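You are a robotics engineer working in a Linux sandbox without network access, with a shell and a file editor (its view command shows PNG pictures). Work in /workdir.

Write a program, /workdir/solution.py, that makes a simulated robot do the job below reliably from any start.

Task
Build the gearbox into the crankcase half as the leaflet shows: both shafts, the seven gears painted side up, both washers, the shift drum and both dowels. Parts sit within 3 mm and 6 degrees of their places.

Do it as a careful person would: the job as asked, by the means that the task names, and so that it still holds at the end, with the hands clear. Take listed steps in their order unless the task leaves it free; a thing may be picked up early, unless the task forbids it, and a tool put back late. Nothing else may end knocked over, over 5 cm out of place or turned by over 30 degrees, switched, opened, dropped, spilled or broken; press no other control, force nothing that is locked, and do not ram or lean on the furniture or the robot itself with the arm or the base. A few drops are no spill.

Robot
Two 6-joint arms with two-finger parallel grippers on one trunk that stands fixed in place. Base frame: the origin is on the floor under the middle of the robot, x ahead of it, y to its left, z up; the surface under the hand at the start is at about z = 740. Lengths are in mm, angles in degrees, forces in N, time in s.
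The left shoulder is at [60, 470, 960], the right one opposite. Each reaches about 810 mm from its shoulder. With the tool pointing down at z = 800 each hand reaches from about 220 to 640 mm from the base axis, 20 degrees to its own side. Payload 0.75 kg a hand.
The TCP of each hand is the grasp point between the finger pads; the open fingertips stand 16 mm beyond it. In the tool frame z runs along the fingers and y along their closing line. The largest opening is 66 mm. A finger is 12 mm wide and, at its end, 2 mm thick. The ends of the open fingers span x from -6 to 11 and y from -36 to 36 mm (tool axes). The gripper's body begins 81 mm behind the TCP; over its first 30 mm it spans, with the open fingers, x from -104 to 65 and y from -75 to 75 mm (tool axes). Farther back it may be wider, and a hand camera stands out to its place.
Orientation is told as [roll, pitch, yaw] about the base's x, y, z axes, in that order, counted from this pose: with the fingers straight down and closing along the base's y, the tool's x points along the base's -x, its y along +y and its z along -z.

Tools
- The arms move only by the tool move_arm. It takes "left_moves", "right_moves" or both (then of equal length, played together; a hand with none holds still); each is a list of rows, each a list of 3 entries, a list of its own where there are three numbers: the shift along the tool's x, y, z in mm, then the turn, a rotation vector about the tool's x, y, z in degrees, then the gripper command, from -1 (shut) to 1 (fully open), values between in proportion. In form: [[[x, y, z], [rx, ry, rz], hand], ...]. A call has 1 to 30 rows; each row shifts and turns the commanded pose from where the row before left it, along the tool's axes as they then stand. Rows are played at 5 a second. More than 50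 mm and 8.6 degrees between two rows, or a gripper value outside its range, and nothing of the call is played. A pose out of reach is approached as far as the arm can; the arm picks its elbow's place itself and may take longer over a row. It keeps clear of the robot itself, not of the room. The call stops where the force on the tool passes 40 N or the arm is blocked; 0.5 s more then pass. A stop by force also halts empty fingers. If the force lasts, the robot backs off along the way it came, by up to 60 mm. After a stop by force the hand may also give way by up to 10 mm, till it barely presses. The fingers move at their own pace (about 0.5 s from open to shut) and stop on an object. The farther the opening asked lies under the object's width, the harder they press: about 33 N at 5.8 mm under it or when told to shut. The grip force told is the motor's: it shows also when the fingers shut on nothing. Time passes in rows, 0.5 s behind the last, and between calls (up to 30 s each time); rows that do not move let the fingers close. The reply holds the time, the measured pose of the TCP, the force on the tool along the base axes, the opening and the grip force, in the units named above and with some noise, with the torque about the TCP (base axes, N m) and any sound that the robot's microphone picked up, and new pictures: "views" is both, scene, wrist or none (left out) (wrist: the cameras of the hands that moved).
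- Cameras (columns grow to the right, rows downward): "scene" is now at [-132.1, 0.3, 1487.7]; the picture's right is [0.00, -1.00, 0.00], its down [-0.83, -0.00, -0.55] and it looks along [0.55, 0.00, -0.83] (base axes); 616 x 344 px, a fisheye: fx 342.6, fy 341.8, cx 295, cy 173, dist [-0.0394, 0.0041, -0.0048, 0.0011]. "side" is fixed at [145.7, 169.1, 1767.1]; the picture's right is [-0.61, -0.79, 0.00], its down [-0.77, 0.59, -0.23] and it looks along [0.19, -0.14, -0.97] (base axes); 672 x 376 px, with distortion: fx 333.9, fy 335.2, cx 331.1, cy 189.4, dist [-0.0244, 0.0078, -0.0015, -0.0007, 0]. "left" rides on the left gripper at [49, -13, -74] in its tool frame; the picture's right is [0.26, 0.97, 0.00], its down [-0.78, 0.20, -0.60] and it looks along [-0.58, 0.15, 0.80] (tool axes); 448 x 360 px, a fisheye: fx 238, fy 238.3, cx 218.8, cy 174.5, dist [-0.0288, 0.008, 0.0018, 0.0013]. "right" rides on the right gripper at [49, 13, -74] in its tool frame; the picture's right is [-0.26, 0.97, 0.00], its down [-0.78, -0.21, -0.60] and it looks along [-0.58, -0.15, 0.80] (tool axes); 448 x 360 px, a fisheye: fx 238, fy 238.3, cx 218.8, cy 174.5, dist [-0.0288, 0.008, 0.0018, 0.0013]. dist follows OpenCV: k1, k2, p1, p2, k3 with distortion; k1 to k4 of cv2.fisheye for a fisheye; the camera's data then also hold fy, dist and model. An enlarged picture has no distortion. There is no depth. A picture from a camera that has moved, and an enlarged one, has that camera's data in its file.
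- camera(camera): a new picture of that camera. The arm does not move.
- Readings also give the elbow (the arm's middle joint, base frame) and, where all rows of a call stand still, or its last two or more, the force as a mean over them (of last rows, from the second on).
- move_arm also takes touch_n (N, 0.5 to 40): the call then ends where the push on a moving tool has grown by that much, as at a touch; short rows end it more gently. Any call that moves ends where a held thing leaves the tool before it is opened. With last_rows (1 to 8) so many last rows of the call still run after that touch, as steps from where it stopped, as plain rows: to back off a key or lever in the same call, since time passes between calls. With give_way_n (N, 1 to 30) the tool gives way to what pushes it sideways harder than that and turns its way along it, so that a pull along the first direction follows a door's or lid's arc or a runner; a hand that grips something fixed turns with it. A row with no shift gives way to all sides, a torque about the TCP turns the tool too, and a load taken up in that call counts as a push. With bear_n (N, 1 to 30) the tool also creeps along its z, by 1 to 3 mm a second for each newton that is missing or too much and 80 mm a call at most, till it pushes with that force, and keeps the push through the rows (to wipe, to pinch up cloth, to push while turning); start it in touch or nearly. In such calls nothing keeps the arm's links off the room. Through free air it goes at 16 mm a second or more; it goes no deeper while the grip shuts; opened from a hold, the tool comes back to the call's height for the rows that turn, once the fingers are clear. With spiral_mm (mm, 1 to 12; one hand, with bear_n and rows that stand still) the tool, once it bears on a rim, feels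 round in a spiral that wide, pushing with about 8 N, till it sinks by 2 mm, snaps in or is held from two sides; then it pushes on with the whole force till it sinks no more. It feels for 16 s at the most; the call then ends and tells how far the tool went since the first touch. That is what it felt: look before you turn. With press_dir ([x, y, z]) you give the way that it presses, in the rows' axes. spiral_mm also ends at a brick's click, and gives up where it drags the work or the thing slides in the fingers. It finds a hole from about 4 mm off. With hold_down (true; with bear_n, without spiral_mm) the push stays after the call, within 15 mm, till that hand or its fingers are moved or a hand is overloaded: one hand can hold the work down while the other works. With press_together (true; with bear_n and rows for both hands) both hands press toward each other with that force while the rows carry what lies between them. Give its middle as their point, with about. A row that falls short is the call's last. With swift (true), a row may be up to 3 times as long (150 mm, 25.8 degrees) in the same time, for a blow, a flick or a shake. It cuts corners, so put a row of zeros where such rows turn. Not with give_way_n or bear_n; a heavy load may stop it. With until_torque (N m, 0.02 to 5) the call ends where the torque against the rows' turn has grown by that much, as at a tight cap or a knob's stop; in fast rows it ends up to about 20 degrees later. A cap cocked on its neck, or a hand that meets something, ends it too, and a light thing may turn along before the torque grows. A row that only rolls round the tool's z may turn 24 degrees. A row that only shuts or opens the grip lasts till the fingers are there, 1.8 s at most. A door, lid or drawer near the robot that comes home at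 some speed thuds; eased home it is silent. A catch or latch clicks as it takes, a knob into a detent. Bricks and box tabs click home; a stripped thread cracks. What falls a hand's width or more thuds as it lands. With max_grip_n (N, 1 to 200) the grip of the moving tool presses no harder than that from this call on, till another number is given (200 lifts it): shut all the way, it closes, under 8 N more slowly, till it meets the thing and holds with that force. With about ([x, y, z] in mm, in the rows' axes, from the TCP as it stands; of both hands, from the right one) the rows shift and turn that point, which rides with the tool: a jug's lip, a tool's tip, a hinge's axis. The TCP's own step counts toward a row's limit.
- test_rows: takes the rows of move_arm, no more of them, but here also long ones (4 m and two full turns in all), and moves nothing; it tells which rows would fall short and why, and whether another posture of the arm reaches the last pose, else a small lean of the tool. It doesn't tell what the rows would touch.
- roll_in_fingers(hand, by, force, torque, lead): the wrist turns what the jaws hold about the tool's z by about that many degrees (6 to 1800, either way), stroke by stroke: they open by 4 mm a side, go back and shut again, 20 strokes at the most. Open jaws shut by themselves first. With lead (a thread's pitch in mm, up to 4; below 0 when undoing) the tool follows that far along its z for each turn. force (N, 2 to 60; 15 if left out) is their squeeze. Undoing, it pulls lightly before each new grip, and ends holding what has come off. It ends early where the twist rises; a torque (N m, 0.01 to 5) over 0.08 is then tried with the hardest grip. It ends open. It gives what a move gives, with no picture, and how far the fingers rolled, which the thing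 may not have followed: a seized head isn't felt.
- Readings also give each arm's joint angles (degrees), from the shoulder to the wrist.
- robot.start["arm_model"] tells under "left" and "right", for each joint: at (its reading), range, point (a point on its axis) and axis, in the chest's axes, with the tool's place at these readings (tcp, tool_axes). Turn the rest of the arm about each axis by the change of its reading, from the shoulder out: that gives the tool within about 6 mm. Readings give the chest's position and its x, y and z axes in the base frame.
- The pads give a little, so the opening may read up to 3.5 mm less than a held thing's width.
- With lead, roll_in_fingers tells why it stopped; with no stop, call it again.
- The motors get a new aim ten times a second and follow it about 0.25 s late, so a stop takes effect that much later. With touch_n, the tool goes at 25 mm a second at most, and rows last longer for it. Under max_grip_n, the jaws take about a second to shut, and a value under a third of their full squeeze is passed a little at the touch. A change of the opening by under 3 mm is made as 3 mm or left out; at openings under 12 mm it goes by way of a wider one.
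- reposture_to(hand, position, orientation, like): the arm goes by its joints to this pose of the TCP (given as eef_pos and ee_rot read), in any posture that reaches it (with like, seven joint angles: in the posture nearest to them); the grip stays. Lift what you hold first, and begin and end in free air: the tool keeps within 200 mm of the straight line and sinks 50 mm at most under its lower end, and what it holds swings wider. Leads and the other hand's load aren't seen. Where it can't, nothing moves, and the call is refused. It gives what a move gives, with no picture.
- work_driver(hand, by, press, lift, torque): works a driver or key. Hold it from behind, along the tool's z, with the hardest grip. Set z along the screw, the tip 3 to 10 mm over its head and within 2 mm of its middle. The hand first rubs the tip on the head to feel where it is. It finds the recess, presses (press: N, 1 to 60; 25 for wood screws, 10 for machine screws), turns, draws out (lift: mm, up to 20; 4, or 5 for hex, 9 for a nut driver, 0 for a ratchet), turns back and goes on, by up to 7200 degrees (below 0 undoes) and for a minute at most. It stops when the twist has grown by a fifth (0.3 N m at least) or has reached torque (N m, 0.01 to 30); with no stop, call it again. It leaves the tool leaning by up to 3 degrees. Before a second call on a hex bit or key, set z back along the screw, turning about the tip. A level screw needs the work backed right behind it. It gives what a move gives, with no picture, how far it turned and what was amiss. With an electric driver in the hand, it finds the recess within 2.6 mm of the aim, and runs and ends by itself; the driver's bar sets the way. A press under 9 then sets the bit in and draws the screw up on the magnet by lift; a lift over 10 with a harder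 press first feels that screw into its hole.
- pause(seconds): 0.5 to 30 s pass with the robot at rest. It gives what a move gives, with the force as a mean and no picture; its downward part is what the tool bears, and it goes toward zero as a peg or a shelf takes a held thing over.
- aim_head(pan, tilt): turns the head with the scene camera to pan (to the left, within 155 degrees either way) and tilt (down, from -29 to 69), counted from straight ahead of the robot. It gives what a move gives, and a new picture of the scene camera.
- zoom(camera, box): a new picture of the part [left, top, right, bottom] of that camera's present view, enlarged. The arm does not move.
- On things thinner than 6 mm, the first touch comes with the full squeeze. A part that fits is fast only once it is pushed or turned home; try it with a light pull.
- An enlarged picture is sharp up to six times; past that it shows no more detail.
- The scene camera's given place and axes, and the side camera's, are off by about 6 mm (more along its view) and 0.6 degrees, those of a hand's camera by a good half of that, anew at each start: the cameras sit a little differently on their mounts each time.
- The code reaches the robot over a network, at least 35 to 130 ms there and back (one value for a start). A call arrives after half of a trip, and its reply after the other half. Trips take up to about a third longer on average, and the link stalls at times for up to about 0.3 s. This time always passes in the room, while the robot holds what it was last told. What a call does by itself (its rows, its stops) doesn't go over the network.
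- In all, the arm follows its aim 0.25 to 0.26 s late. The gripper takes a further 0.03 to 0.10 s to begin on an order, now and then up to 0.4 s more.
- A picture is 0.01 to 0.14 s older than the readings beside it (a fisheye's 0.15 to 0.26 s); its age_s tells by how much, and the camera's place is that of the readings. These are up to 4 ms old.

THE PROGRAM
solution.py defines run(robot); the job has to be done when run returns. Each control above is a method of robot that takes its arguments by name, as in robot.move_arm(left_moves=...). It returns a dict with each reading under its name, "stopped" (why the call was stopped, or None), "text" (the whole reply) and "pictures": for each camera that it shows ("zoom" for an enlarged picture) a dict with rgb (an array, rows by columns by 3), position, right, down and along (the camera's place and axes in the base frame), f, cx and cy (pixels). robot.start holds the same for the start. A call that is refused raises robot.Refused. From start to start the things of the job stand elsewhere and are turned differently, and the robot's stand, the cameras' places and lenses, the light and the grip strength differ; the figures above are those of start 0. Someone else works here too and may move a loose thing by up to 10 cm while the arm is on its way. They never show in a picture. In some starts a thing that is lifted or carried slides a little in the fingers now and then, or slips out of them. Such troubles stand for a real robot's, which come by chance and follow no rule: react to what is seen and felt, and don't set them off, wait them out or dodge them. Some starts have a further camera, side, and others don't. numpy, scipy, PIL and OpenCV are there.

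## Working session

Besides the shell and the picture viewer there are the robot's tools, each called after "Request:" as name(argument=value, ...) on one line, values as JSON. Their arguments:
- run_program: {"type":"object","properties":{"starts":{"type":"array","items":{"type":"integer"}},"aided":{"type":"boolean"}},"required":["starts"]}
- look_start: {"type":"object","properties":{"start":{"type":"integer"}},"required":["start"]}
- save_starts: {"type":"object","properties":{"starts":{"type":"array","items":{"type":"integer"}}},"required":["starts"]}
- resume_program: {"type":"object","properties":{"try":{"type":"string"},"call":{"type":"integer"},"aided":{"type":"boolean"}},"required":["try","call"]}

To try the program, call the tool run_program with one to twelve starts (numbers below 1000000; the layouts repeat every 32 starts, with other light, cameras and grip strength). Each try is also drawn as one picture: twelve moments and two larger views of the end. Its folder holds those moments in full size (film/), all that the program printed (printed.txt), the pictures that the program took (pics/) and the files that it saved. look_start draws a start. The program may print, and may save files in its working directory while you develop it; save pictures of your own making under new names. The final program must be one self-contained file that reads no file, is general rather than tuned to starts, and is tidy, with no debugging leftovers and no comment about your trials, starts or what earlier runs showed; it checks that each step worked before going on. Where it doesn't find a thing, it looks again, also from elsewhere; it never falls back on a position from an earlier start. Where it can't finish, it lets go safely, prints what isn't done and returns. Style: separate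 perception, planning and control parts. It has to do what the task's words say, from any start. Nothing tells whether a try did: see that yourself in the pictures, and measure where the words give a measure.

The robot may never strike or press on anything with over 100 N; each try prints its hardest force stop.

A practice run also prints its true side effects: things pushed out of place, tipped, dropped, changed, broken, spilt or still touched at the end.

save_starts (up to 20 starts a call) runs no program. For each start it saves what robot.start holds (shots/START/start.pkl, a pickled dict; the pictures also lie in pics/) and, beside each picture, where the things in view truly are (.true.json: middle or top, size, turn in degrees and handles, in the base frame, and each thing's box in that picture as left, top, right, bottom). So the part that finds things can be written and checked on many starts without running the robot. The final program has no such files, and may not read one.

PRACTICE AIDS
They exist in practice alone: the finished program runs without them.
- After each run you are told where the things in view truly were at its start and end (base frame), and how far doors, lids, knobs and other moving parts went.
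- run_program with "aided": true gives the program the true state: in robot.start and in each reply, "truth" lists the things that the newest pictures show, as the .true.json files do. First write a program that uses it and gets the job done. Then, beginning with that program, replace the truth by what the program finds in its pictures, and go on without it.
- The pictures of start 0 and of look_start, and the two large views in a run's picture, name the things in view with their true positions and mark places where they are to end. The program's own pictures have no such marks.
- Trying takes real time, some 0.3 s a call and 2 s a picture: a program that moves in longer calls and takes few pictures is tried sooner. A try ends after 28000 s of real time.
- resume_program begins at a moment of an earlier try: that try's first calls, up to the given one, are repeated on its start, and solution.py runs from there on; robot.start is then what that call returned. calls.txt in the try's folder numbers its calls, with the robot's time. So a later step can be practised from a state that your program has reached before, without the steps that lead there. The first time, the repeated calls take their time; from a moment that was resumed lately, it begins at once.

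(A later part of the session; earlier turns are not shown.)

```bash
cd /workdir; cat src/30_perception.py src/32_partfit.py
```

```text
# ======================================================================================
# Perception
# ======================================================================================

def sample(image, pixels):
    """The image's values at these (column, row) places, interpolated."""
    flat = pixels.reshape(-1, 2).astype(np.float32)
    padded = np.vstack([flat, np.zeros((1024 - len(flat) % 1024, 2), np.float32)]).reshape(-1, 1024, 2)
    values = cv2.remap(image, padded, None, cv2.INTER_LINEAR, borderMode=cv2.BORDER_CONSTANT)
    return values.reshape((-1,) + image.shape[2:])[:len(flat)].reshape(pixels.shape[:-1] + image.shape[2:])


def stated_pose(picture):
    """The camera's pose in the base frame, as the robot states it."""
    u, _, vt = np.linalg.svd(np.column_stack([picture["right"], picture["down"], picture["along"]]))
    return Pose(picture["position"], u @ vt)


def edge_strength(slope, contrast):
    """How much of a change of colour goes the expected way."""
    signed = np.maximum(*((slope * contrast[..., k, :]).sum(-1) for k in (0, 1)))
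    return np.where(contrast.any((-2, -1)), signed, norm(slope, axis=-1))


class View:
    """A picture, plain (fisheye) or enlarged (no distortion), and the pose it was taken from."""

    def __init__(self, picture, pose, balance=1.0, blockers=()):
        self.rgb = (picture["rgb"] * balance).astype(np.float32)
        self.hsv = cv2.cvtColor(cv2.GaussianBlur(self.rgb, (0, 0), 0.6), cv2.COLOR_RGB2HSV)
        self.rgb *= 170 / max(np.percentile(self.rgb[::4, ::4].mean(2), 97), 90)
        self.pose = pose
        self.blockers = list(blockers)
        self.focal = np.array([picture["f"], picture.get("fy", picture["f"])])
        self.centre = np.array([picture["cx"], picture["cy"]])
        self.fisheye = picture["dist"] if picture.get("model") == "fisheye" else None
        self.size = np.array(self.rgb.shape[1::-1])
        self.slopes, self.tints = {}, {}

    def stretch(self, angle):
        return np.polyval([*self.fisheye[::-1], 1], angle * angle)

    def pixels(self, local):
        """Where points in the camera's own frame appear."""
        if self.fisheye is None:
            return local[..., :2] / np.maximum(local[..., 2:], 1e-3) * self.focal + self.centre
        off_axis = np.hypot(local[..., 0], local[..., 1]) + 1e-9
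        angle = np.arctan2(off_axis, local[..., 2])
        return local[..., :2] * (angle * self.stretch(angle) / off_axis)[..., None] * self.focal + self.centre

    def project(self, points):
        return self.pixels(self.pose.local(points))

    def rays(self, pixels):
        flat = (np.asarray(pixels, float) - self.centre) / self.focal
        if self.fisheye is None:
            return unit(np.concatenate([flat, np.ones_like(flat[..., :1])], -1)) @ self.pose.R.T
        angle = bent = norm(flat, axis=-1, keepdims=True)
        for _ in range(8):
            angle = bent / self.stretch(angle)
        return np.concatenate([unit(flat) * np.sin(angle), np.cos(angle)], -1) @ self.pose.R.T

    def on_level(self, pixels, z):
        rays = self.rays(pixels)
        return self.pose.p + rays * ((z - self.pose.p[2]) / rays[..., 2])[..., None]

    def framed(self, points, border=4):
        local = self.pose.local(points)
        pixels = self.pixels(local)
        inside = ((pixels > border) & (pixels < self.size - 1 - border)).all(-1)
        return inside & (local[..., 2] > 0.55 * norm(local, axis=-1))

    def sees(self, points):
        seen = self.framed(points)
        for blocker in self.blockers:
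            seen[seen] = ~blocker.hides(points[seen], self.pose.p)
        return seen

    def scale(self, point):
        """Pixels a millimetre at this point."""
        return self.focal[0] / norm(point - self.pose.p)

    def normals(self, edges):
        """Where the edge points appear, and the direction across each edge in the picture."""
        pixels = self.project(edges.points)
        tangent = self.project(edges.points + edges.tangents * 0.1) - pixels
        across = self.project(edges.points + edges.across * 0.1) - pixels
        normal = unit(tangent[:, ::-1] * [-1, 1])
        return pixels, normal * np.where((normal * across).sum(1) < 0, -1, 1)[:, None]

    def edge_offsets(self, pixels, normal, contrast, reach):
        """How far along its normal each edge lies from where it is expected, and whether it shows."""
        steps = np.arange(-reach - 1.5, reach + 1.6, 0.5)
        line = pixels[:, None] + normal[:, None] * steps[:, None]
        sideways = (normal[:, ::-1] * [-1, 1])[:, None]
        colours = sum(sample(self.rgb, line + sideways * k) for k in (-1, 0, 1)) / 3
        slope = gaussian_filter1d(colours, 1.3, axis=1, order=1) * 2 / math.sqrt(3)
        strength = edge_strength(slope, contrast[:, None])
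        inner = strength[:, 1:-1]
        peaks = (inner > strength[:, :-2]) & (inner >= strength[:, 2:])
        merit = np.where(peaks, np.minimum(inner, 20) * np.exp(-0.7 * (steps[1:-1] / reach) ** 2), 0)
        best, rows = merit.argmax(1) + 1, np.arange(len(pixels))
        before, top, after = (strength[rows, best + k] for k in (-1, 0, 1))
        offsets = steps[best] + 0.25 * (before - after) / np.minimum(before - 2 * top + after, -1e-6)
        return offsets, (merit.max(1) > 0) & (top > 3.5) & (np.abs(offsets) <= reach)

    def tint(self, colours):
        """A picture that is 1 where one of these colours shows, else 0."""
        if colours not in self.tints:
            self.tints[colours] = np.any([colour.shows(self.hsv) for colour in colours], 0).astype(np.float32)
        return self.tints[colours]

    def agreement(self, pixels, normal, contrast, blur):
        """From 0 to 1, how well the picture shows edges with these normals at these places."""
        if blur not in self.slopes:
            smooth = cv2.GaussianBlur(self.rgb, (0, 0), blur)
            slopes = [cv2.Sobel(smooth, cv2.CV_32F, dx, 1 - dx) for dx in (1, 0)]
            total = np.sqrt(sum(s * s for s in slopes).sum(2, keepdims=True)) + 45 / blur
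            self.slopes[blur] = [s / total for s in slopes]
        slope = sum(sample(s, pixels) * normal[..., k:k + 1] for k, s in enumerate(self.slopes[blur]))
        return np.maximum(edge_strength(slope, unit(contrast)), 0) ** 2


@dataclass
class Fit:
    """A pose that was fitted to pictures, and how many of the expected edge points agree."""
    pose: Pose
    information: np.ndarray
    matched: int
    expected: int

    @property
    def share(self):
        return self.matched / (self.expected + 8)


def stiffness(*spreads):
    return np.diag(1 / np.square(np.array(spreads, float)))


def align(views, outline, guess, prior, reaches):
    """Moves a thing from the guessed pose till its edges meet those in the pictures.

    outline(view, pose) gives the thing's edges that the view can see. prior is the information
    matrix of the guess, and reaches are the search widths of the rounds, in pixels."""
    pose, information, matched, expected = guess, np.zeros((6, 6)), 0, 0
    for reach in reaches:
        rows, misses, expected = [np.zeros((0, 6))], [np.zeros(0)], 0
        for view in views:
            edges = outline(view, pose)
            if len(edges) < 3:
                continue
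            coarseness = np.clip(view.scale(pose.p if norm(pose.p - view.pose.p) > 1 else CASE_MIDDLE) / 2.5, 1, 2)
            pixels, normal = view.normals(edges)
            offsets, found = view.edge_offsets(pixels, normal, edges.contrast, reach * coarseness)
            gain = np.column_stack([((view.project(edges.points + step) - pixels) * normal).sum(1) / 0.05
                                    for step in np.eye(3) * 0.05])
            rows.append(np.hstack([gain, np.cross(edges.points - pose.p, gain) * RAD])[found] / coarseness)
            misses.append(offsets[found] / coarseness)
            expected += len(edges)
        rows, misses = np.vstack(rows), np.concatenate(misses)
        change, pull = np.zeros(6), prior @ pose.change_to(guess)
        for width in (0.8, 0.6, 0.4, 0.4, 0.4):
            weights = 2.5 / (1 + ((misses - rows @ change) / (reach * width)) ** 2) ** 2
            information = rows.T @ (rows * weights[:, None])
            change = np.linalg.solve(information + prior, rows.T @ (weights * misses) + pull)
        pose = pose.nudged(change)
        matched = int((np.abs(misses - rows @ change) < 0.8).sum())
    return Fit(pose, information, matched, expected)


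def distinct_best(scores, places, spacing, count):
    """Indices of the best scores whose places lie at least `spacing` apart."""
    chosen, scores = [], np.array(scores, float)
    while len(chosen) < count and np.isfinite(scores.max(initial=-np.inf)):
        chosen.append(scores.argmax())
        scores[norm(places - places[chosen[-1]], axis=1) < spacing] = -np.inf
    return chosen


def locate_camera(views, prior, reaches=(5, 3, 2, 2)):
    """The true pose of the camera that took these views, from the crankcase's edges in them."""
    camera = views[0].pose
    edges = Edges.join([CASE_EDGES])
    seen = {id(view): edges[view.sees(edges.points)].placed(Pose(-camera.p)) for view in views}
    fit = align(views, lambda view, pose: seen[id(view)].placed(pose), Pose(camera.p), prior, reaches)
    fit.pose = Pose(camera.p) @ fit.pose.inverse() @ camera
    return fit


def box_round(view, points, least):
    """A square of the picture, within its frame, that holds these points."""
    pixels = view.project(points)
    low, high = pixels.min(0), pixels.max(0)
    half = min(max((high - low).max() / 2 + 6, least), view.size.min() / 2 - 1)
    middle = np.clip((low + high) / 2, half, view.size - 1 - half)
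    return [int(v) for v in (*(middle - half), *(middle + half))]


def white_balance(view):
    """The gains of red, green and blue that give the crankcase's floor its usual grey."""
    floor = grid([-45, -30, 30, 45], [-60, -40, -20, 0], [CASE_FLOOR_Z])
    floor = floor[view.sees(floor)]
    if len(floor) < 4:
        return np.ones(3)
    colours = sample(cv2.blur(view.rgb, (3, 3)), view.project(floor)) + 1
    return np.array([1.05, 1, 0.95]) / np.median(colours / colours[:, 1:2], 0)


def search_camera(view, prior):
    """Like locate_camera, for a camera that may be turned by several degrees."""
    camera = view.pose
    edges = CASE_EDGES[view.sees(CASE_EDGES.points)][::2]
    if len(edges) < 20:
        return Fit(camera, np.zeros((6, 6)), 0, 0)
    turns = grid(np.arange(-8, 8.1, 0.8), np.arange(-8, 8.1, 0.8), np.arange(-8, 8.1, 2))
    matrices = Rotation.from_rotvec(turns, degrees=True).as_matrix()
    pixels = view.pixels(camera.local(edges.points) @ matrices)
    scores = view.agreement(pixels, view.normals(edges)[1], edges.contrast, 1.5).sum(1)
    fits = []
    for k in distinct_best(scores, turns[:, :2], 1.5, 4):
        view.pose = Pose(camera.p, camera.R @ matrices[k])
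        for reaches in ((8, 6, 4), (4, 3, 2, 2)):
            fit = locate_camera([view], prior, reaches)
            view.pose = fit.pose
        fits.append(fit)
    view.pose = camera
    return max(fits, key=lambda fit: fit.matched)


def find_case(view):
    """The bench frame in the base frame, from a view whose pose is given in the base frame."""
    step, camera = 2.5, view.pose
    xs, ys = np.arange(150, 900, step), np.arange(-600, 600, step)
    pixels = view.project(grid(xs, ys, [RIM_Z])).reshape(len(xs), len(ys), 2)
    plan = cv2.GaussianBlur(sample(view.rgb.mean(2), pixels), (0, 0), 1.2)
    slopes = np.stack([cv2.Sobel(plan, cv2.CV_32F, k, 1 - k) for k in (0, 1)])
    slopes /= norm(slopes, axis=0) + 40
    rim = CASE_EDGES[CASE_EDGES.points[:, 2] > RIM_Z - 1]
    scores, places = [], []
    for yaw in range(0, 360, 4):
        edges = rim.placed(Pose(R=about_z(yaw)))
        kernels = np.zeros((2, 121, 121), np.float32)
        i, j = np.round(edges.points[:, :2] / step).astype(int).T + 60
        kernels[:, i, j] = (edges.across[:, :2] * np.sign(edges.contrast[:, 0, :1])).T
        score = sum(cv2.filter2D(s, -1, k, borderType=cv2.BORDER_CONSTANT) for s, k in zip(slopes, kernels))
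        i, j = np.unravel_index(score.argmax(), score.shape)
        scores.append(score[i, j])
        places.append((xs[i], ys[j], yaw))
    fits = []
    for k in distinct_best(scores, np.array(places), 6, 6):
        guess = Pose((*places[k][:2], 0), about_z(places[k][2]))
        fits.append(align([view], lambda v, pose: CASE_EDGES.placed(pose), guess,
                          stiffness(30, 30, 0.01, 0.001, 0.001, 5), (4, 3, 2, 1.5, 1.5)))
    return max(fits, key=lambda fit: fit.matched)


class ArmModel:
    """Where an arm's tool and camera truly are for given joint readings.

    It learns 17 numbers from pictures of the crankcase: the joints' offsets, the place and lean
    of the arm's foot, and the camera's seat on the gripper."""
    PRIOR = stiffness(*[2.5] * 6, 15, 15, 4, 0.3, 0.3, 4, 4, 4, 0.4, 0.4, 0.4)
    SCATTER = np.array([0.35, 0.35, 0.35, 0.08, 0.08, 0.08])

    def __init__(self, hand, base, mount):
        self.hand, self.stated_mount = hand, mount
        self.stated_foot = base @ Pose(shoulder(hand))
        self.sightings = []
        self.fingers = Pose()
        self.covariance = np.linalg.inv(self.PRIOR)
        self.adopt(np.zeros(17))

    def adopt(self, numbers):
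        self.numbers, self.offsets = numbers, numbers[:6]
        self.foot = self.stated_foot.nudged(np.append(numbers[6:11], 0))
        self.base = self.foot @ Pose(-shoulder(self.hand))
        self.mount = self.stated_mount.nudged(numbers[11:])

    def gripper(self, q):
        return self.base @ forward(self.hand, q + self.offsets)[0]

    def tool(self, q):
        return self.gripper(q) @ self.fingers

    def camera(self, q):
        return self.gripper(q) @ self.mount

    def joints(self, tool):
        q = inverse(self.hand, self.base.inverse() @ tool @ self.fingers.inverse())
        return None if q is None else q - self.offsets

    def jacobian(self, q, point):
        """How a point that rides with the tool moves and turns for a degree of each joint."""
        _, axes, pivots = forward(self.hand, q + self.offsets)
        axes = axes @ self.base.R.T
        return np.hstack([np.cross(axes, point - self.base.apply(pivots)) * RAD, axes]).T

    def sensitivity(self, q):
        tool = self.gripper(q)
        eye = tool.apply(self.mount.p)
        level = np.eye(3)[:2]
        lean = np.hstack([np.cross(level, eye - self.foot.p) * RAD, level]).T
        return np.hstack([self.jacobian(q, eye), np.eye(6)[:, :3], lean, np.kron(np.eye(2), tool.R)])

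    def doubt(self, q):
        """Covariance of the camera's predicted pose."""
        H = self.sensitivity(q)
        return H @ self.covariance @ H.T + np.diag(self.SCATTER**2) * 4

    def learn(self, q, fit):
        """Takes in a sighting. Those from postures near the newest one count most."""
        self.sightings.append((q, fit))
        weights = []
        for q_then, seen in self.sightings:
            scatter = np.diag((self.SCATTER * min(1, 0.2 + np.abs(q_then - q).max() / 12)) ** 2)
            weights.append(np.linalg.solve(np.eye(6) + seen.information @ scatter, seen.information))
        for _ in range(3 if len(self.sightings) < 12 else 1):
            normal, pull = self.PRIOR.copy(), -self.PRIOR @ self.numbers
            for (q_then, seen), weight in zip(self.sightings, weights):
                H, miss = self.sensitivity(q_then), self.camera(q_then).change_to(seen.pose)
                if len(self.sightings) >= 12 and q_then is not q:
                    weight = weight / (1 + miss @ weight @ miss / 60)
                normal += H.T @ weight @ H
                pull += H.T @ weight @ miss
            self.covariance = np.linalg.inv(normal)
            self.adopt(self.numbers + self.covariance @ pull)


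def visible_edges(shape, view, pose):
    edges = shape.edges(pose.local(view.pose.p)).placed(pose)
    return edges[view.sees(edges.points)]


def part_prior(pose, pivot, axes, shifts, tilts):
    """Information about a part's pose: spreads along and about these axes, round a pivot."""
    lever = pivot - pose.p
    carry = np.eye(6)
    carry[:3, 3:] = np.cross(np.eye(3), lever).T * RAD
    own = np.kron(np.eye(2), axes.T) @ carry
    spin = np.concatenate([np.zeros(3), pose.axis])
    return own.T @ stiffness(*shifts, *tilts) @ own + np.outer(spin, spin) * 4


def fit_part(views, shape, guess, prior, reaches=(4, 3, 2, 1.5, 1.5)):
    return align(views, lambda view, pose: visible_edges(shape, view, pose), guess, prior, reaches)


def likely_poses(view, shape, poses, spacing, count):
    """Those of these poses, which must differ little as seen from the camera, that look best."""
    centre = poses[len(poses) // 2]
    edges = shape.edges(centre.local(view.pose.p))
    normal = view.normals(edges.placed(centre))[1]
    places, turns = np.array([pose.p for pose in poses]), np.array([pose.R for pose in poses])
    points = edges.points @ turns.transpose(0, 2, 1) + places[:, None]
    blur = float(np.clip(round(view.scale(centre.p) * spacing * 0.7), 1, 6))
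    seen = view.sees(centre.apply(edges.points))
    scores = (view.agreement(view.project(points), normal, edges.contrast, blur) * seen).sum(1)
    ends = np.hstack([places, places + turns[:, :, 2] * shape.length])
    return [poses[k] for k in distinct_best(scores, ends, 3 * spacing, count)]


def measure_resting(views, shape, guess, span):
    """The pose of a part that rests within `span` of the guess, at about its height and tilt."""
    tilt, lift = (0.3, 0.5) if abs(guess.axis[2]) > 0.999 else (1.5, 1.0) if shape.length > 50 else (4, 1.0)
    spacing = max(0.7, span / 16)
    shifts = np.arange(-round(span / spacing), round(span / spacing) + 1) * spacing
    poses = [guess.shifted(shift) for shift in grid(shifts, shifts, [0])]
    fits = []
    for pose in likely_poses(views[0], shape, poses, spacing, 3):
        prior = part_prior(pose, pose.apply(shape.middle), np.eye(3), (5, 5, lift), (tilt, tilt, 5))
        fits.append(fit_part(views, shape, pose, prior))
    return max(fits, key=lambda fit: fit.share)


def measure_seated(views, shape, seat):
    """The pose of a part in or on this seat. It may have stuck on its way down."""
    fits = []
    poses = [seat.pose.raised(height) for height in np.arange(-2, seat.depth + 3)]
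    for pose in [seat.pose] + likely_poses(views[0], shape, poses, 1.0, 2):
        prior = part_prior(pose, pose.p, np.eye(3), (0.7, 0.7, 2), (1, 1, 5))
        fits.append(fit_part(views, shape, pose, prior))
    return max(fits, key=lambda fit: fit.share + 0.1 * (fit is fits[0]))


def measure_held(views, shape, tool, guess, slack):
    """The pose of a part between the fingers. It may have slid along them or turned in them."""
    pinch, lever = tool.apply(PINCH), max(shape.length / 2, shape.radius)
    steps = np.linspace(-1, 1, 11)
    changes = grid(steps * slack, [0], steps * slack, [0], steps * min(slack / lever / RAD * (2 if shape is WASHER else 1), 8 * slack), [0])
    grip = Pose(pinch, tool.R)
    held = grip.inverse() @ guess
    poses = [grip @ Pose(change[:3], about_y(change[4])) @ held for change in changes]
    fits = []
    for pose in [guess] + likely_poses(views[0], shape, poses, slack / 5, 3):
        prior = part_prior(pose, pinch, tool.R, (2, 0.6, 2), (0.5, 3, 0.5))
        fits.append(fit_part(views, shape, pose, prior))
    return max(fits, key=lambda fit: fit.share + 0.05 * (fit is fits[0]))
```

```bash
cd /workdir; cat src/34_finder.py src/40_planning.py
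```

```text
@dataclass
class Sighting:
    """A pose in which a view seems to show a part. The merit runs from 0 to 1."""
    pose: Pose
    merit: float


def leanings(tilts, step):
    """Turns of a part whose axis leans by each of these angles, in directions all round."""
    return [about_z(way) @ about_y(tilt) for tilt in tilts for way in range(0, 360 if tilt % 180 else 1, step)]


UPRIGHT = leanings([0], 1)


def unusual_turns(shape):
    """Groups of the turns other than upright in which a part may come to rest."""
    if shape is WASHER:
        return [leanings([17, 30], 40)]
    if shape.length < shape.radius * 2:
        return [leanings([15, 30], 40)]
    return [leanings([90], 15), leanings([18], 40)]


def lowered(relief, shape, R, places):
    """Where a part with this turn comes to rest when its middle is lowered over these places.

    Also tells whether it would stay so: one that leans must be propped up beyond its middle."""
    hull = (shape.hull - shape.middle) @ R.T
    hull = hull[np.argsort(hull[:, 2])]
    underside = hull[np.unique(np.round(hull[:, :2] / 5) @ [1, 1000], return_index=True)[1]]
    points = places[:, None] * [1, 1, 0] + underside
    heights = (relief.height(points, -2) - underside[:, 2]).max(1)
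    steady = np.ones(len(places), bool)
    if 0.3 < abs(R[2, 2]) < 0.99:
        beyond = underside[:, :2] @ underside[0, :2] < 0
        steady = (relief.height(points[:, beyond], 3) - underside[beyond, 2]).max(1) > heights - 2.5
    return places * [1, 1, 0] + UP * heights[:, None] - R @ shape.middle, steady


def sweep(view, relief, shape, R, places, spacing):
    """The part's origins, with this turn, over places near one another, and how well the view shows each."""
    origins, steady = lowered(relief, shape, R, places)
    origins = origins[steady]
    if len(origins) == 0:
        return origins, np.zeros(0)
    middle = Pose(np.median(origins, 0), R)
    eye, tint = middle.local(view.pose.p), view.tint(shape.colours)

    def share(points):
        return sample(tint, view.project(origins[:, None] + points @ R.T)).sum(1) / max(len(points), 1)

    scores = share(shape.marks_seen(eye))
    origins, scores = origins[scores > 0.4], scores[scores > 0.4]
    edges = shape.edges(eye) if len(origins) else []
    if len(edges) < 3:
        return origins[:0], scores[:0]
    edges = edges[::max(1, len(edges) // 45)]
    normal = view.normals(edges.placed(middle))[1]
    blur = int(np.clip(round(view.scale(middle.p) * spacing * 0.5), 1, 5))
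    agreement = view.agreement(view.project(origins[:, None] + edges.points @ R.T), normal, edges.contrast, blur)
    return origins, (scores - 0.7 * share(shape.halo(edges, eye))) * agreement.mean(1)


def candidates(view, relief, shape, turns, places, spacing):
    """The few poses in which the view most likely shows the part, resting over one of these places."""
    height = (shape.marks @ turns[0][2]).mean() - (shape.hull @ turns[0][2]).min()
    spots = places * [1, 1, 0] + UP * (relief.height(places, -2) + height)[:, None]
    spots = spots[view.framed(spots)]
    if len(spots) == 0:
        return []
    window = int(2.4 * norm(shape.marks[:, :2], axis=1).max() * view.scale(spots.mean(0))) + 1
    filled = sample(cv2.blur(view.tint(shape.colours), (window, window)), view.project(spots))
    spots = spots[filled > (0.2 if shape.bore else 0.45)]
    spots = spots[view.sees(spots + UP * shape.length / 5)]
    cell_of = np.floor(spots[:, :2] / 50) @ [1, 1000]
    scores, poses = [], []
    for cell in np.unique(cell_of):
        for R in turns:
            origins, score = sweep(view, relief, shape, R, spots[cell_of == cell], spacing)
            for k in distinct_best(score, origins, 6, 2):
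                scores.append(score[k])
                poses.append(Pose(origins[k], R))
    ends = np.array([[*pose.p, *pose.along(max(shape.length, 20))] for pose in poses])
    return [poses[k] for k in distinct_best(scores, ends, 7, 4)]


def sharpened(view, relief, shape, pose):
    """The best pose near this one, for a long part that lies or leans."""
    places = pose.apply(shape.middle) + grid(range(-5, 6), range(-5, 6), [0])
    level, best = unit(np.cross(UP, pose.axis)), (0, pose)
    for yaw, tilt in grid([-6, -3, 0, 3, 6], [0]) if abs(pose.axis[2]) < 0.2 else grid([-15, 0, 15], [-4, 0, 4]):
        R = about_z(yaw) @ turn(level * tilt) @ pose.R
        origins, scores = sweep(view, relief, shape, R, places, 1)
        if scores.max(initial=0) > best[0]:
            best = (scores.max(), Pose(origins[scores.argmax()], R))
    return best[1]


def fit_resting(view, relief, shape, pose):
    """Fits the part to the view, keeping it on what it rests on."""
    lean = 0.3 if abs(pose.axis[2]) > 0.999 else 6
    if lean > 1 and shape.length > 50:
        pose, lean = sharpened(view, relief, shape, pose), 1.5
    for reaches in ((5, 4, 3), (2, 1.5, 1.5)):
        prior = part_prior(pose, pose.apply(shape.middle), np.eye(3), (5, 5, 1), (lean, lean, 6))
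        fit = fit_part([view], shape, pose, prior, reaches)
        middle = fit.pose.apply(shape.middle)
        sink = lowered(relief, shape, fit.pose.R, middle[None])[0][0, 2] - fit.pose.p[2]
        pose = fit.pose.shifted((middle - view.pose.p) * np.clip(sink, -4, 4) / (middle - view.pose.p)[2])
    fit.pose = pose
    return fit


def likeness(view, shape, pose):
    """From 0 to 1, how much of the part's edges and colour the view shows in this pose."""
    def share(points):
        points = pose.apply(points)
        tints = sample(view.tint(shape.colours), view.project(points[view.sees(points)]))
        return tints.sum() / (len(tints) + 0.1)

    eye = pose.local(view.pose.p)
    outline, edges = shape.edges(eye), visible_edges(shape, view, pose)
    if len(edges) < 3:
        return 0.0
    pixels, normal = view.normals(edges)
    coarseness = max(1, view.scale(pose.p) / 2.5)
    near = pixels + normal * (np.array([-0.7, 0, 0.7]) * coarseness)[:, None, None]
    agreement = view.agreement(near, normal, edges.contrast, min(2, round(coarseness))).max(0)
    shown = np.clip((agreement - 0.1) / 0.25, 0, 1).sum() / (0.3 * len(edges) + 0.7 * len(outline) + 10)
    colour = share(shape.marks_seen(eye)) - 0.7 * share(shape.halo(outline, eye))
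    return shown * np.clip(colour / 0.7, 0, 1)


def sightings(views, relief, shape, turns, places, spacing):
    """Where the views seem to show a part with one of these turns, resting over one of these places."""
    found = []
    for view in views:
        for pose in candidates(view, relief, shape, turns, places, spacing):
            fit = fit_resting(view, relief, shape, pose)
            if lowered(relief, shape, fit.pose.R, fit.pose.apply(shape.middle)[None])[1][0]:
                handicap = 0.03 * (turns is not UPRIGHT) + (fit.pose.apply(shape.hull)[:, 2].min() - MAT_Z) / 1000
                found.append(Sighting(fit.pose, math.sqrt(fit.share * likeness(view, shape, fit.pose)) - handicap))
    return found


def sightings_in(views, shape, seats):
    """How well the views show a part in each of these seats."""
    found = []
    for view in views:
        for seat in seats:
            if view.framed(seat.pose.apply(shape.middle)):
                fit = measure_resting([view], shape, seat.pose, 3)
                found.append(Sighting(seat.pose, math.sqrt(fit.share * likeness(view, shape, fit.pose))))
    return found


LEAST_MERIT = {WASHER: 0.58, DOWEL: 0.48, DRUM: 0.36, GEARS["white"]: 0.66}


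def identify(views, bench, parts, shape, wanted, tumbled):
    """The poses in which the views, all from one place, show parts of this shape, the best first.

    The known parts are left out. wanted(places) tells which places to try. Most parts are
    looked for upright only, unless they may have tumbled."""
    spacing = 1.0 if shape is DOWEL else 3.0 if shape.length > 50 else 2.0
    relief, eye = bench.with_parts(parts), views[0].pose.p
    places = grid(np.arange(*MAT[:2], spacing), np.arange(*MAT[2:], spacing), [0])
    places = places[wanted(places) & (relief.height(places, 2) == bench.height(places, 2))]
    holes = [hole for hole in RACK_HOLES.get(shape, []) if relief.height(hole.pose.p, 2) <= RACK_Z + 0.1]
    found = sightings_in(views, shape, holes)
    groups = [] if shape in (MAIN_SHAFT, COUNTERSHAFT) and not tumbled else [UPRIGHT]
    for turns in groups + (unusual_turns(shape) if tumbled or shape in (WASHER, DRUM) else []):
        found += sightings(views, relief, shape, turns, places, spacing)
    poses = []
    for sighting in sorted(found, key=lambda sighting: -sighting.merit):
        ray = sighting.pose.apply(shape.middle) - eye
        apart = all(norm(np.cross(ray, unit(pose.apply(shape.middle) - eye))) > shape.radius * 1.3 for pose in poses)
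        trace("    sighting", round(sighting.merit, 2), sighting.pose.p, sighting.pose.axis) if sighting.merit > 0.3 and apart else None
        if sighting.merit > LEAST_MERIT.get(shape, 0.55) and apart:
            poses.append(sighting.pose)
    return poses


def find_leaflet(view):
    """The middle of the leaflet's foot, with x across the foot and away from the robot."""
    left, right = np.array([(0, LEAFLET_WIDTH / 2, 3), (0, -LEAFLET_WIDTH / 2, 3)])
    sides = [Edges.line(end, end + LEAFLET_SLOPE * 0.7, unit(end), -BRIGHTER, 12) for end in (left, right)]
    edges = Edges.join([Edges.line(left, right, -unit(LEAFLET_SLOPE), -BRIGHTER, 30), *sides])
    places = grid(np.arange(70, 330, 5), np.arange(-200, 200, 5), [MAT_Z])
    best = (-1, None)
    for yaw in range(-24, 25, 2):
        turned = edges.placed(Pose(R=about_z(yaw)))
        normal = view.normals(turned.placed(Pose(places.mean(0))))[1]
        scores = view.agreement(view.project(places[:, None] + turned.points), normal, edges.contrast, 1).mean(1)
        if scores.max() > best[0]:
            best = (scores.max(), Pose(places[scores.argmax()], about_z(yaw)))

    def outline(_, pose):
        placed = edges.placed(pose)
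        return placed[view.sees(placed.points)]

    return align([view], outline, best[1], stiffness(10, 10, 0.01, 0.001, 0.001, 3), (2, 1.5))
# ======================================================================================
# Planning
# ======================================================================================

HOVER = 40.0
TRAVEL_Z = 845.0  # above any loose part
PARKED = np.array([-15.0, -28.0, 120.0, 0.0, 88.0, 0.0])
TILTS = (0, 7, -7, 14, -14, 20, -20, 26, -26, 32, -32, 38, 44, -40, 50, -48, 56, -56)
CROWDING = {0: 6.0, 1.5: 2.0, 3: 0.8, 6: 0.25, 10: 0.08, 18: 0.0}  # cost of each clearance


@dataclass
class Grasp:
    """A way to hold a part: its pose in the tool's frame, its width there, and how bad it is."""
    shape: Shape
    held: Pose
    width: float
    cost: float = 0.0


@dataclass
class Stance:
    """A pose of the tool at a part, the opening to come or go with, and how bad they are."""
    model: ArmModel
    grasp: Grasp
    tool: Pose
    opening: float
    cost: float


@dataclass
class Carry:
    """A plan to take a part up and to leave it in a seat."""
    take: Stance
    leave: Stance
    seat: Seat

    @property
    def cost(self):
        return self.take.grasp.cost + self.take.cost + self.leave.cost


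def cost_of(option):
    return option.cost if option else np.inf


def in_hand(height, tilt):
    """A part's pose in the tool's frame, pinched at this height with the tool at this tilt to it."""
    R = tool_turn(0, tilt).T
    return Pose(PINCH - R[:, 2] * height, R)


def tip_depth(tilt):
    """How far the lowest corner of a fingertip lies under the pinch."""
    return (FINGERTIP - PINCH[2]) * math.cos(tilt * RAD) + 5.8 * abs(math.sin(tilt * RAD))


def grasps(shape):
    for tilt in TILTS + ((90, -90) if shape.length > 50 else ()):
        for rank, (height, width) in enumerate(shape.grips):
            held = in_hand(max(height, tip_depth(tilt) + (0.0 if shape is WASHER else 1.2)), tilt)
            if shape is WASHER:
                held = held.shifted([np.clip(tilt / 5, -3, 3), 0, 0])
            if not shape.contains(held.local(HOUSING_POINTS), 6).any():
                yield Grasp(shape, held, width, 0.2 * rank + (tilt / 20) ** 2 * (shape is WASHER))


def gripper_clearance(relief, tool, width):
    points = gripper_points(width)
    return relief.clearance(tool.apply(points), np.clip((FINGERTIP - 6 - points[:, 2]) / 40, 0, 1))


def strain(q):
    """A cost that grows towards the joints' limits."""
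    room = np.minimum(q - JOINT_LOW, JOINT_HIGH - q)
    stretched = max(0, 52 - q[2]) / 22
    return float((np.maximum(0, 1 - room / 14) ** 2).sum() * 0.6 + stretched**2 + (q[3] / 90) ** 2 + (q[5] / 300) ** 2)


def best_stance(model, relief, pose, grasp, rise, gaps, near=None):
    """The best way for an arm to be at a part that has this pose and is held like this.

    The tool must also reach `rise` higher. gaps are the openings to try, on each side.
    near is a pose of the tool that it should not turn far from."""
    level = np.cross(UP, pose.axis)
    level = pose.R.T @ (level if norm(level) > 0.05 else [0, 1, 0])
    closing = grasp.held.R[1]
    pose = pose @ Pose(R=about_z((math.atan2(level[1], level[0]) - math.atan2(closing[1], closing[0])) / RAD))
    options = []
    for spin in range(0, 360, 10):
        tool = pose @ Pose(R=about_z(spin)) @ grasp.held.inverse()
        lean, roll = math.acos(np.clip(-tool.axis[2], -1, 1)) / RAD, abs(tool.R[2, 1])
        if lean > 63 or roll > 0.35:
            continue
        postures = [model.joints(tool.raised(height)) for height in (0, rise)]
        if all(within_limits(q, 2) for q in postures):
            detour = min(1, norm(near.change_to(tool)[3:]) / 30) if near else 0
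            options.append((np.mean([strain(q) for q in postures]) + 8 * roll + (lean / 34) ** 2 + detour, spin, tool))
    best = None
    for cost, _, tool in sorted(options):
        for rank, gap in enumerate(gaps):
            if cost + 0.4 * rank < cost_of(best):
                opening = min(OPEN, grasp.width + 2 * gap)
                total = cost + 0.4 * rank + CROWDING.get(gripper_clearance(relief, tool, opening), np.inf)
                if total < cost_of(best):
                    best = Stance(model, grasp, tool, opening, total)
    return best


def height_over_pinch(pose, grasp):
    """How far a part that has this pose and is held like this stands above the pinch."""
    return max(0, pose.apply(grasp.shape.hull)[:, 2].max() - pose.apply(grasp.held.local(PINCH))[2])


def pick_stance(model, relief, pose, grasp, near=None):
    """Like best_stance, for taking a part up. A washer on the mat needs level fingertips."""
    stance = best_stance(model, relief, pose, grasp, height_over_pinch(pose, grasp) + HOVER, (7, 3.5), near)
    if stance and grasp.shape is WASHER and pose.p[2] < MAT_Z + 2:
        stance.cost += (angle_between(stance.tool.axis, -UP) / 5) ** 2
    return stance


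def seat_stance(model, relief, seat, grasp, near=None):
    """Like best_stance, for leaving a part in a seat.

    A gear or washer may be let go of on its way down the shaft, and a washer may go on at a slant."""
    drops = [drop for drop in (0, 4, 10, 20, 35, 50) if drop == 0 or seat.carrier and drop <= seat.depth - 10]
    slants = (0, 7, -7, 14, -14) if grasp.shape is WASHER else (0,)
    best = None
    for extra, drop, slant in sorted((d / 20 + (s / 12) ** 2, d, s) for d in drops for s in slants):
        if extra < cost_of(best):
            slanted = Grasp(grasp.shape, Pose(grasp.held.p, about_y(slant) @ grasp.held.R), grasp.width)
            stance = best_stance(model, relief, seat.pose.raised(drop), slanted, seat.depth - drop + 25, (3,), near)
            if cost_of(stance) + extra < cost_of(best):
                best = Stance(model, grasp, stance.tool, stance.opening, stance.cost + extra)
    return best


def ranked(stances):
    return sorted(filter(None, stances), key=lambda stance: stance.cost + stance.grasp.cost)


def cheapest(stances, complete, limit=np.inf):
    """The cheapest carry, under a limit, that complete(stance) makes of one of these ranked stances."""
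    best = None
    for stance in stances:
        if stance.cost + stance.grasp.cost < min(limit, cost_of(best)):
            carry = complete(stance)
            if carry.take and carry.leave and carry.cost < min(limit, cost_of(best)):
                best = carry
    return best


def spare_seats(relief, shape, pose):
    """Free places where a part that has this pose can be put down, the nearest to the case first."""
    lying = abs(pose.axis[2]) < 0.5
    if shape.length > 50 and not lying:
        return [hole for hole in RACK_HOLES[shape] if relief.height(hole.pose.p, 6) <= RACK_Z + 0.1]
    room = 22 + (shape.length / 2 if lying else shape.radius)
    places = grid(np.arange(MAT[0] + room + 10, 200, 30), np.arange(-300, MAT[3] - room - 10, 35), [MAT_Z])
    around = np.vstack([circle(24) * radius for radius in np.arange(0, room - 5, 12)])
    places = places[(relief.height(places[:, None] + around, 10) <= MAT_Z).all(1)]
    seats = []
    for place in sorted(places, key=lambda place: norm(place - CASE_MIDDLE)):
        for R in leanings([90], 45) if lying else UPRIGHT:
            origin = place - R @ shape.middle * [1, 1, 0] - UP * (shape.hull @ R[2]).min()
            seats.append(Seat(Pose(origin, R), origin[2]))
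    return seats


def plan_carry(models, relief, shape, pose, seat):
    """The next carry on a part's way to its seat: straight there, or to where another grasp can take over."""
    options = [(model, grasp) for model in models for grasp in grasps(shape)]
    leaves = ranked(seat_stance(model, relief, seat, grasp) for model, grasp in options)

    def onward(start, limit):
        return cheapest(leaves, lambda s: Carry(pick_stance(s.model, relief, start, s.grasp), s, seat), limit)

    best = onward(pose, np.inf)
    if not leaves or cost_of(best) < leaves[0].cost + 2.5:
        return best
    takes = ranked(pick_stance(model, relief, pose, grasp) for model, grasp in options)
    total = cost_of(best) - 1.5
    for spare in spare_seats(relief, shape, pose) if takes else []:
        if total < takes[0].cost + leaves[0].cost + 0.8:
            break
        second = onward(spare.pose, min(total - takes[0].cost, leaves[0].cost + 4))
        first = second and cheapest(takes, lambda s: Carry(s, seat_stance(s.model, relief, spare, s.grasp), spare),
                                    min(total - second.cost, takes[0].cost + 4))
        if first:
            best, total = first, first.cost + second.cost
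    return best


def straight(model, start, end, step=20.0):
    """Postures along a straight line of the tool, without the first; None if one is out of reach."""
    change = start.change_to(end)
    count = int(max(norm(change[:3]) / step, norm(change[3:]) / 5)) + 1
    postures = [model.joints(start.towards(end, (k + 1) / count)) for k in range(count)]
    return postures if all(within_limits(q, -4) for q in postures) else None


def lifted(model, tool, level):
    """The tool's pose at a height of at least `level`, drawn in as far as reach demands."""
    inward = unit((model.foot.p - tool.p) * [1, 1, 0])
    for retreat in range(0, 130, 10):
        pose = tool.raised(max(0, level - tool.p[2])).shifted(inward * retreat)
        if within_limits(model.joints(pose), -4):
            return pose
    return None


def route(model, relief, q_start, q_end, points):
    """Postures that take the tool up, across and down, clear of everything; None if there are none.

    points are those of the gripper and of what it holds, in the tool's frame."""
    start, end = model.tool(q_start), model.tool(q_end)
    for level in np.arange(min(start.p[2], end.p[2]), 1100, 12):
        high_start, high_end = lifted(model, start, level), lifted(model, end, level)
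        if high_start is None or high_end is None:
            continue
        up, down = straight(model, start, high_start, 30), straight(model, end, high_end, 30)
        if up is None or down is None:
            continue
        count = int(np.abs((down[-1] - up[-1]) * [1, 1, 1, 0.4, 0.4, 0.25]).max() / 1.5) + 2
        across = np.linspace(up[-1], down[-1], count)
        if all((placed[:, 2] > np.maximum(relief.height(placed, 18) + 18, TRAVEL_Z)).all()
               for placed in (model.tool(q).apply(points) for q in across)):
            postures = [q_start, *up, *down[::-1], q_end]
            return [b for a, b in zip(postures, postures[1:]) if np.abs(b - a).max() > 0.3] or [q_end]
    return None


def viewpoints(model, relief, target, distance, seed):
    """Postures from which the hand's camera sees the target from about this far, with their slant."""
    rng, points = np.random.default_rng(seed), gripper_points(OPEN)[::7]
    for _ in range(500):
        gaze = unit(circle(360)[rng.integers(360)] * rng.uniform(0, 1) - UP)
        R = swing(-UP, gaze) @ about_z(rng.uniform(0, 360)) @ FINGERS_DOWN @ about_y(rng.uniform(5, 20))
        tool = Pose(target - gaze * distance * rng.uniform(0.8, 1.2) - R @ model.mount.p, R)
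        q = model.joints(tool)
        if within_limits(q, 5) and abs(q[3]) < 70:
            placed = tool.apply(points)
            if (placed[:, 2] - 40 > relief.height(placed, 18)).all():
                yield q, angle_between(gaze, -UP)


def survey_posture(model, relief, q_now):
    """The posture near at hand from which a picture of the crankcase tells most about the arm."""
    def gain(q):
        H = model.sensitivity(q) / model.SCATTER[:, None]
        return np.linalg.slogdet(np.eye(6) + H @ model.covariance @ H.T)[1] - np.abs(q - q_now).max() / 200

    postures = [q for q, _ in viewpoints(model, relief, CASE_MIDDLE, 260, len(model.sightings))]
    return max((q for q in postures if model.tool(q).p[2] > 925), key=gain)


def lookout(model, relief, target, distance, seed=0):
    """The best posture for a look down on the target, and its cost."""
    options = [((slant / 20) ** 2 + strain(q), q) for q, slant in viewpoints(model, relief, target, distance, seed)]
    return min(options, key=lambda option: option[0], default=(np.inf, None))
```

```bash
cd /workdir; cat src/50_control.py
```

```text
# ======================================================================================
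# Control
# ======================================================================================

class Trouble(Exception):
    """A step did not work out."""


class Halted(Trouble):
    """The robot ended a move before its last row."""


class Lost(Trouble):
    """The part is not where it should be."""


class Arm:
    """One arm. It brings the true tool where it is wanted, though the joints are soft and stick.

    A joint rests at its command less a lead: its sag, its friction against the way it moves,
    and a bias, which is measured in free air."""
    SAG = np.array([0, 1.1, 0.57, 3.3, 2.5, 0])
    FRICTION = np.array([0.14, 0.42, 0.24, 0.12, 0.15, 0.16])
    FRICTION_BY_LOAD = np.array([0, 0.45, 0, 0, 0, 0])

    def __init__(self, robot, hand):
        self.robot, self.hand = robot, hand
        self.take(robot.start)
        self.command, self.bias, self.side = self.q, np.zeros(6), np.zeros(6)
        self.opening = OPEN
        self.held_width = None
        self.balance = np.ones(3)
        self.stated_mount = self.reading.inverse() @ stated_pose(robot.start["pictures"][hand])
        self.model = ArmModel(hand, Pose(), self.stated_mount)

    def take(self, reply):
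        R = Rotation.from_euler("xyz", reply[self.hand + "_ee_rot"], degrees=True).as_matrix()
        self.reading = Pose(reply[self.hand + "_eef_pos"], R @ FINGERS_DOWN)
        self.q = inverse(self.hand, self.reading)
        self.angles = list(reply[self.hand + "_joint angles"])
        self.width = reply[self.hand + "_width"]
        self.force = np.array(reply[self.hand + "_wrist_force"])

    @property
    def tool(self):
        return self.model.tool(self.q)

    def lead(self, q, side):
        tool, axes, pivots = forward(self.hand, q)
        load = np.zeros(6)
        for place, weight, borne_by in [(pivots[2], 1.0, 2), (pivots[4], 1.0, 4), (tool.along(-90), 1.2, 6)]:
            load[:borne_by] += weight / 1000 * (np.cross(UP, place - pivots) * axes).sum(1)[:borne_by]
        return self.bias - self.SAG * load + side * (self.FRICTION + self.FRICTION_BY_LOAD * np.abs(load))

    def anchor(self):
        """Makes the present pose the commanded one, for where the robot has chosen its own."""
        self.take(self.robot.pause(seconds=0.5))
        turn_angles = Rotation.from_matrix(self.reading.R @ FINGERS_DOWN).as_euler("xyz", degrees=True)
        self.command, self.side, self.bias = self.q, np.zeros(6), np.zeros(6)
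        try:
            self.take(self.robot.reposture_to(hand=self.hand, position=self.reading.p.tolist(),
                                              orientation=turn_angles.tolist(), like=self.angles))
        except self.robot.Refused:
            pass

    def play_rows(self, steps, **options):
        grip = float(np.clip(2 * self.opening / OPEN - 1, -1, 1))
        rows = [[step.p.tolist(), turn_vector(step.R).tolist(), grip] for step in steps]
        reply = self.robot.move_arm(**{self.hand + "_moves": rows}, **options)
        self.take(reply)
        return reply

    def check_hold(self):
        if self.held_width is not None and self.width < min(self.held_width - 5, self.held_width / 2):
            self.held_width = None
            raise Lost("it left the fingers")

    def send(self, commands, **options):
        """Commands these postures, one row each."""
        for first in range(0, len(commands), 30):
            batch = commands[first:first + 30]
            poses = [forward(self.hand, q)[0] for q in [self.command] + batch]
            reply = self.play_rows([a.inverse() @ b for a, b in zip(poses, poses[1:])], **options)
            self.command = batch[-1]
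            if reply["stopped"] or "out of reach" in reply["text"]:
                self.anchor()
                self.check_hold()
                raise Halted(reply["stopped"] or "a pose was out of reach")
            self.check_hold()

    def rows_between(self, start, end, pace):
        """Postures from one to another that lie near enough together to be rows."""
        count = 1
        while True:
            postures = np.linspace(start, end, count + 1)
            poses = [forward(self.hand, q)[0] for q in postures]
            steps = np.array([a.change_to(b) for a, b in zip(poses, poses[1:])])
            excess = max(norm(steps[:, :3], axis=1).max() / pace, norm(steps[:, 3:], axis=1).max() / 8)
            if excess <= 1:
                return list(postures[1:])
            count = max(count + 1, int(count * excess))

    def follow(self, postures, pace=40.0, still=0, push=None):
        """Goes through these postures. Without a push on the commands it is taken to be in free air."""
        commands, before = [self.command], self.q
        extra = np.zeros(6) if push is None else push
        if np.abs(postures[-1] - self.q).max() > 15:
            self.bias *= 0.3
        for q in postures:
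            side = np.clip((q - before) / 0.04, -1, 1)
            if abs(side[1] - self.side[1]) > 0.7 and abs(side[1]) == 1:
                commands += self.rows_between(commands[-1], before + self.lead(before, side) + extra, 40)
            commands += self.rows_between(commands[-1], q + self.lead(q, side) + extra, pace)
            before, self.side = q, side
        self.send(commands[1:] + commands[-1:] * still)
        if push is None:
            self.bias += 0.55 * np.abs(self.side) * np.clip(before - self.q, -1, 1)

    def correction(self, aim, point, height_matters, leeway, trifle=0.0):
        """The joints' change that brings a point of the tool to where the aim has it.

        A turn within the leeway is left. The shoulder sticks most, so it is not raised by a
        trifle; the other joints make up for it."""
        tool = self.tool
        miss = np.concatenate([aim.apply(point) - tool.apply(point), turn_vector(aim.R @ tool.R.T)])
        miss[3:] *= np.clip(1 - leeway / (norm(miss[3:]) + 1e-6), 0, 1)
        weights = np.array([10, 10, height_matters, 2.5, 2.5, 1.0])
        J = self.model.jacobian(self.q, tool.apply(point)) * weights[:, None]
        damping = np.full(6, 0.3)
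        move = np.linalg.solve(J.T @ J + np.diag(damping), J.T @ (miss * weights))
        if -trifle < move[1] < trifle / 3:
            damping[1] = 1e6
            move = np.linalg.solve(J.T @ J + np.diag(damping), J.T @ (miss * weights))
        return move

    def miss(self, aim, point):
        return aim.apply(point) - self.tool.apply(point)

    def settle(self, aim, point, sideways, height, rounds=8):
        """Brings a point of the tool to where the aim has it, in free air."""
        for _ in range(rounds):
            miss = self.miss(aim, point)
            if norm(miss[:2]) < sideways and abs(miss[2]) < height and angle_between(aim.axis, self.tool.axis) < 1.0:
                break
            self.follow([self.q + self.correction(aim, point, 1.5 / height, 0.4, 0.4)], pace=25)

    def slide(self, aim, point, step, force, near=0.7):
        """Takes a point of the tool straight up or down till it is near the aim, a step at a time.

        It gives up where it is stuck and pushes with this force. Returns the height that is left."""
        way, push, stuck = np.sign(self.miss(aim, point)[2]), np.zeros(6), 0
        for _ in range(60):
            left, pressure = way * self.miss(aim, point)[2], -way * self.force[2]
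            if left < near or (stuck and pressure > force) or pressure > force + 12 or stuck > 7:
                break
            J = self.model.jacobian(self.q, self.tool.apply(point))
            push = np.linalg.solve(J.T @ J + 0.01 * np.eye(6), J.T @ (J @ push * [0.7, 0.7, 1, 0.7, 0.7, 0.7]))
            yielding = (J[2] ** 2 / JOINT_STIFFNESS).sum()
            stride = min(left, step, yielding * (6 if pressure > force - 4 else 16))
            wanted = self.q + self.correction(aim.raised(-way * (left - stride)), point, 6, 1.2)
            self.follow([wanted], pace=8, push=push)
            push = push + 0.7 * (wanted - self.q)
            stuck = stuck + 1 if left - way * self.miss(aim, point)[2] < 0.4 * stride else 0
        return way * self.miss(aim, point)[2]

    def feel_in(self, width, force):
        """Lets the robot bear down and feel round for a hole."""
        reply = self.play_rows([Pose()], bear_n=force, spiral_mm=width, press_dir=(-UP @ self.tool.R).tolist())
        trace("felt", self.tool.p, [line for line in reply["text"].split("\n") if not line.startswith(("left", "right", "chest", "head"))])
        self.anchor()
        trace("anchored", self.tool.p)
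        self.check_hold()

    def ease(self):
        """Takes the push off."""
        self.follow([self.q], push=np.zeros(6))

    def go_straight(self, goal, pace=25.0):
        postures = straight(self.model, self.tool, goal, 12)
        if postures is None:
            raise Trouble("the way is out of reach")
        self.follow(postures, pace)

    def rise(self, height):
        self.go_straight(lifted(self.model, self.tool, self.tool.p[2] + height) or self.tool)

    def grip(self, opening, force=200):
        self.opening, self.held_width = opening, None
        self.send([self.command] * 2, max_grip_n=force)

    def picture(self, box=None):
        """A view from the hand's camera, placed by the arm's model."""
        if box is None:
            picture = self.robot.camera(camera=self.hand)["pictures"][self.hand]
        else:
            picture = self.robot.zoom(camera=self.hand, box=box)["pictures"]["zoom"]
        self.reading = stated_pose(picture) @ self.stated_mount.inverse()
        self.q = inverse(self.hand, self.reading)
        return View(picture, self.model.camera(self.q), self.balance)
```

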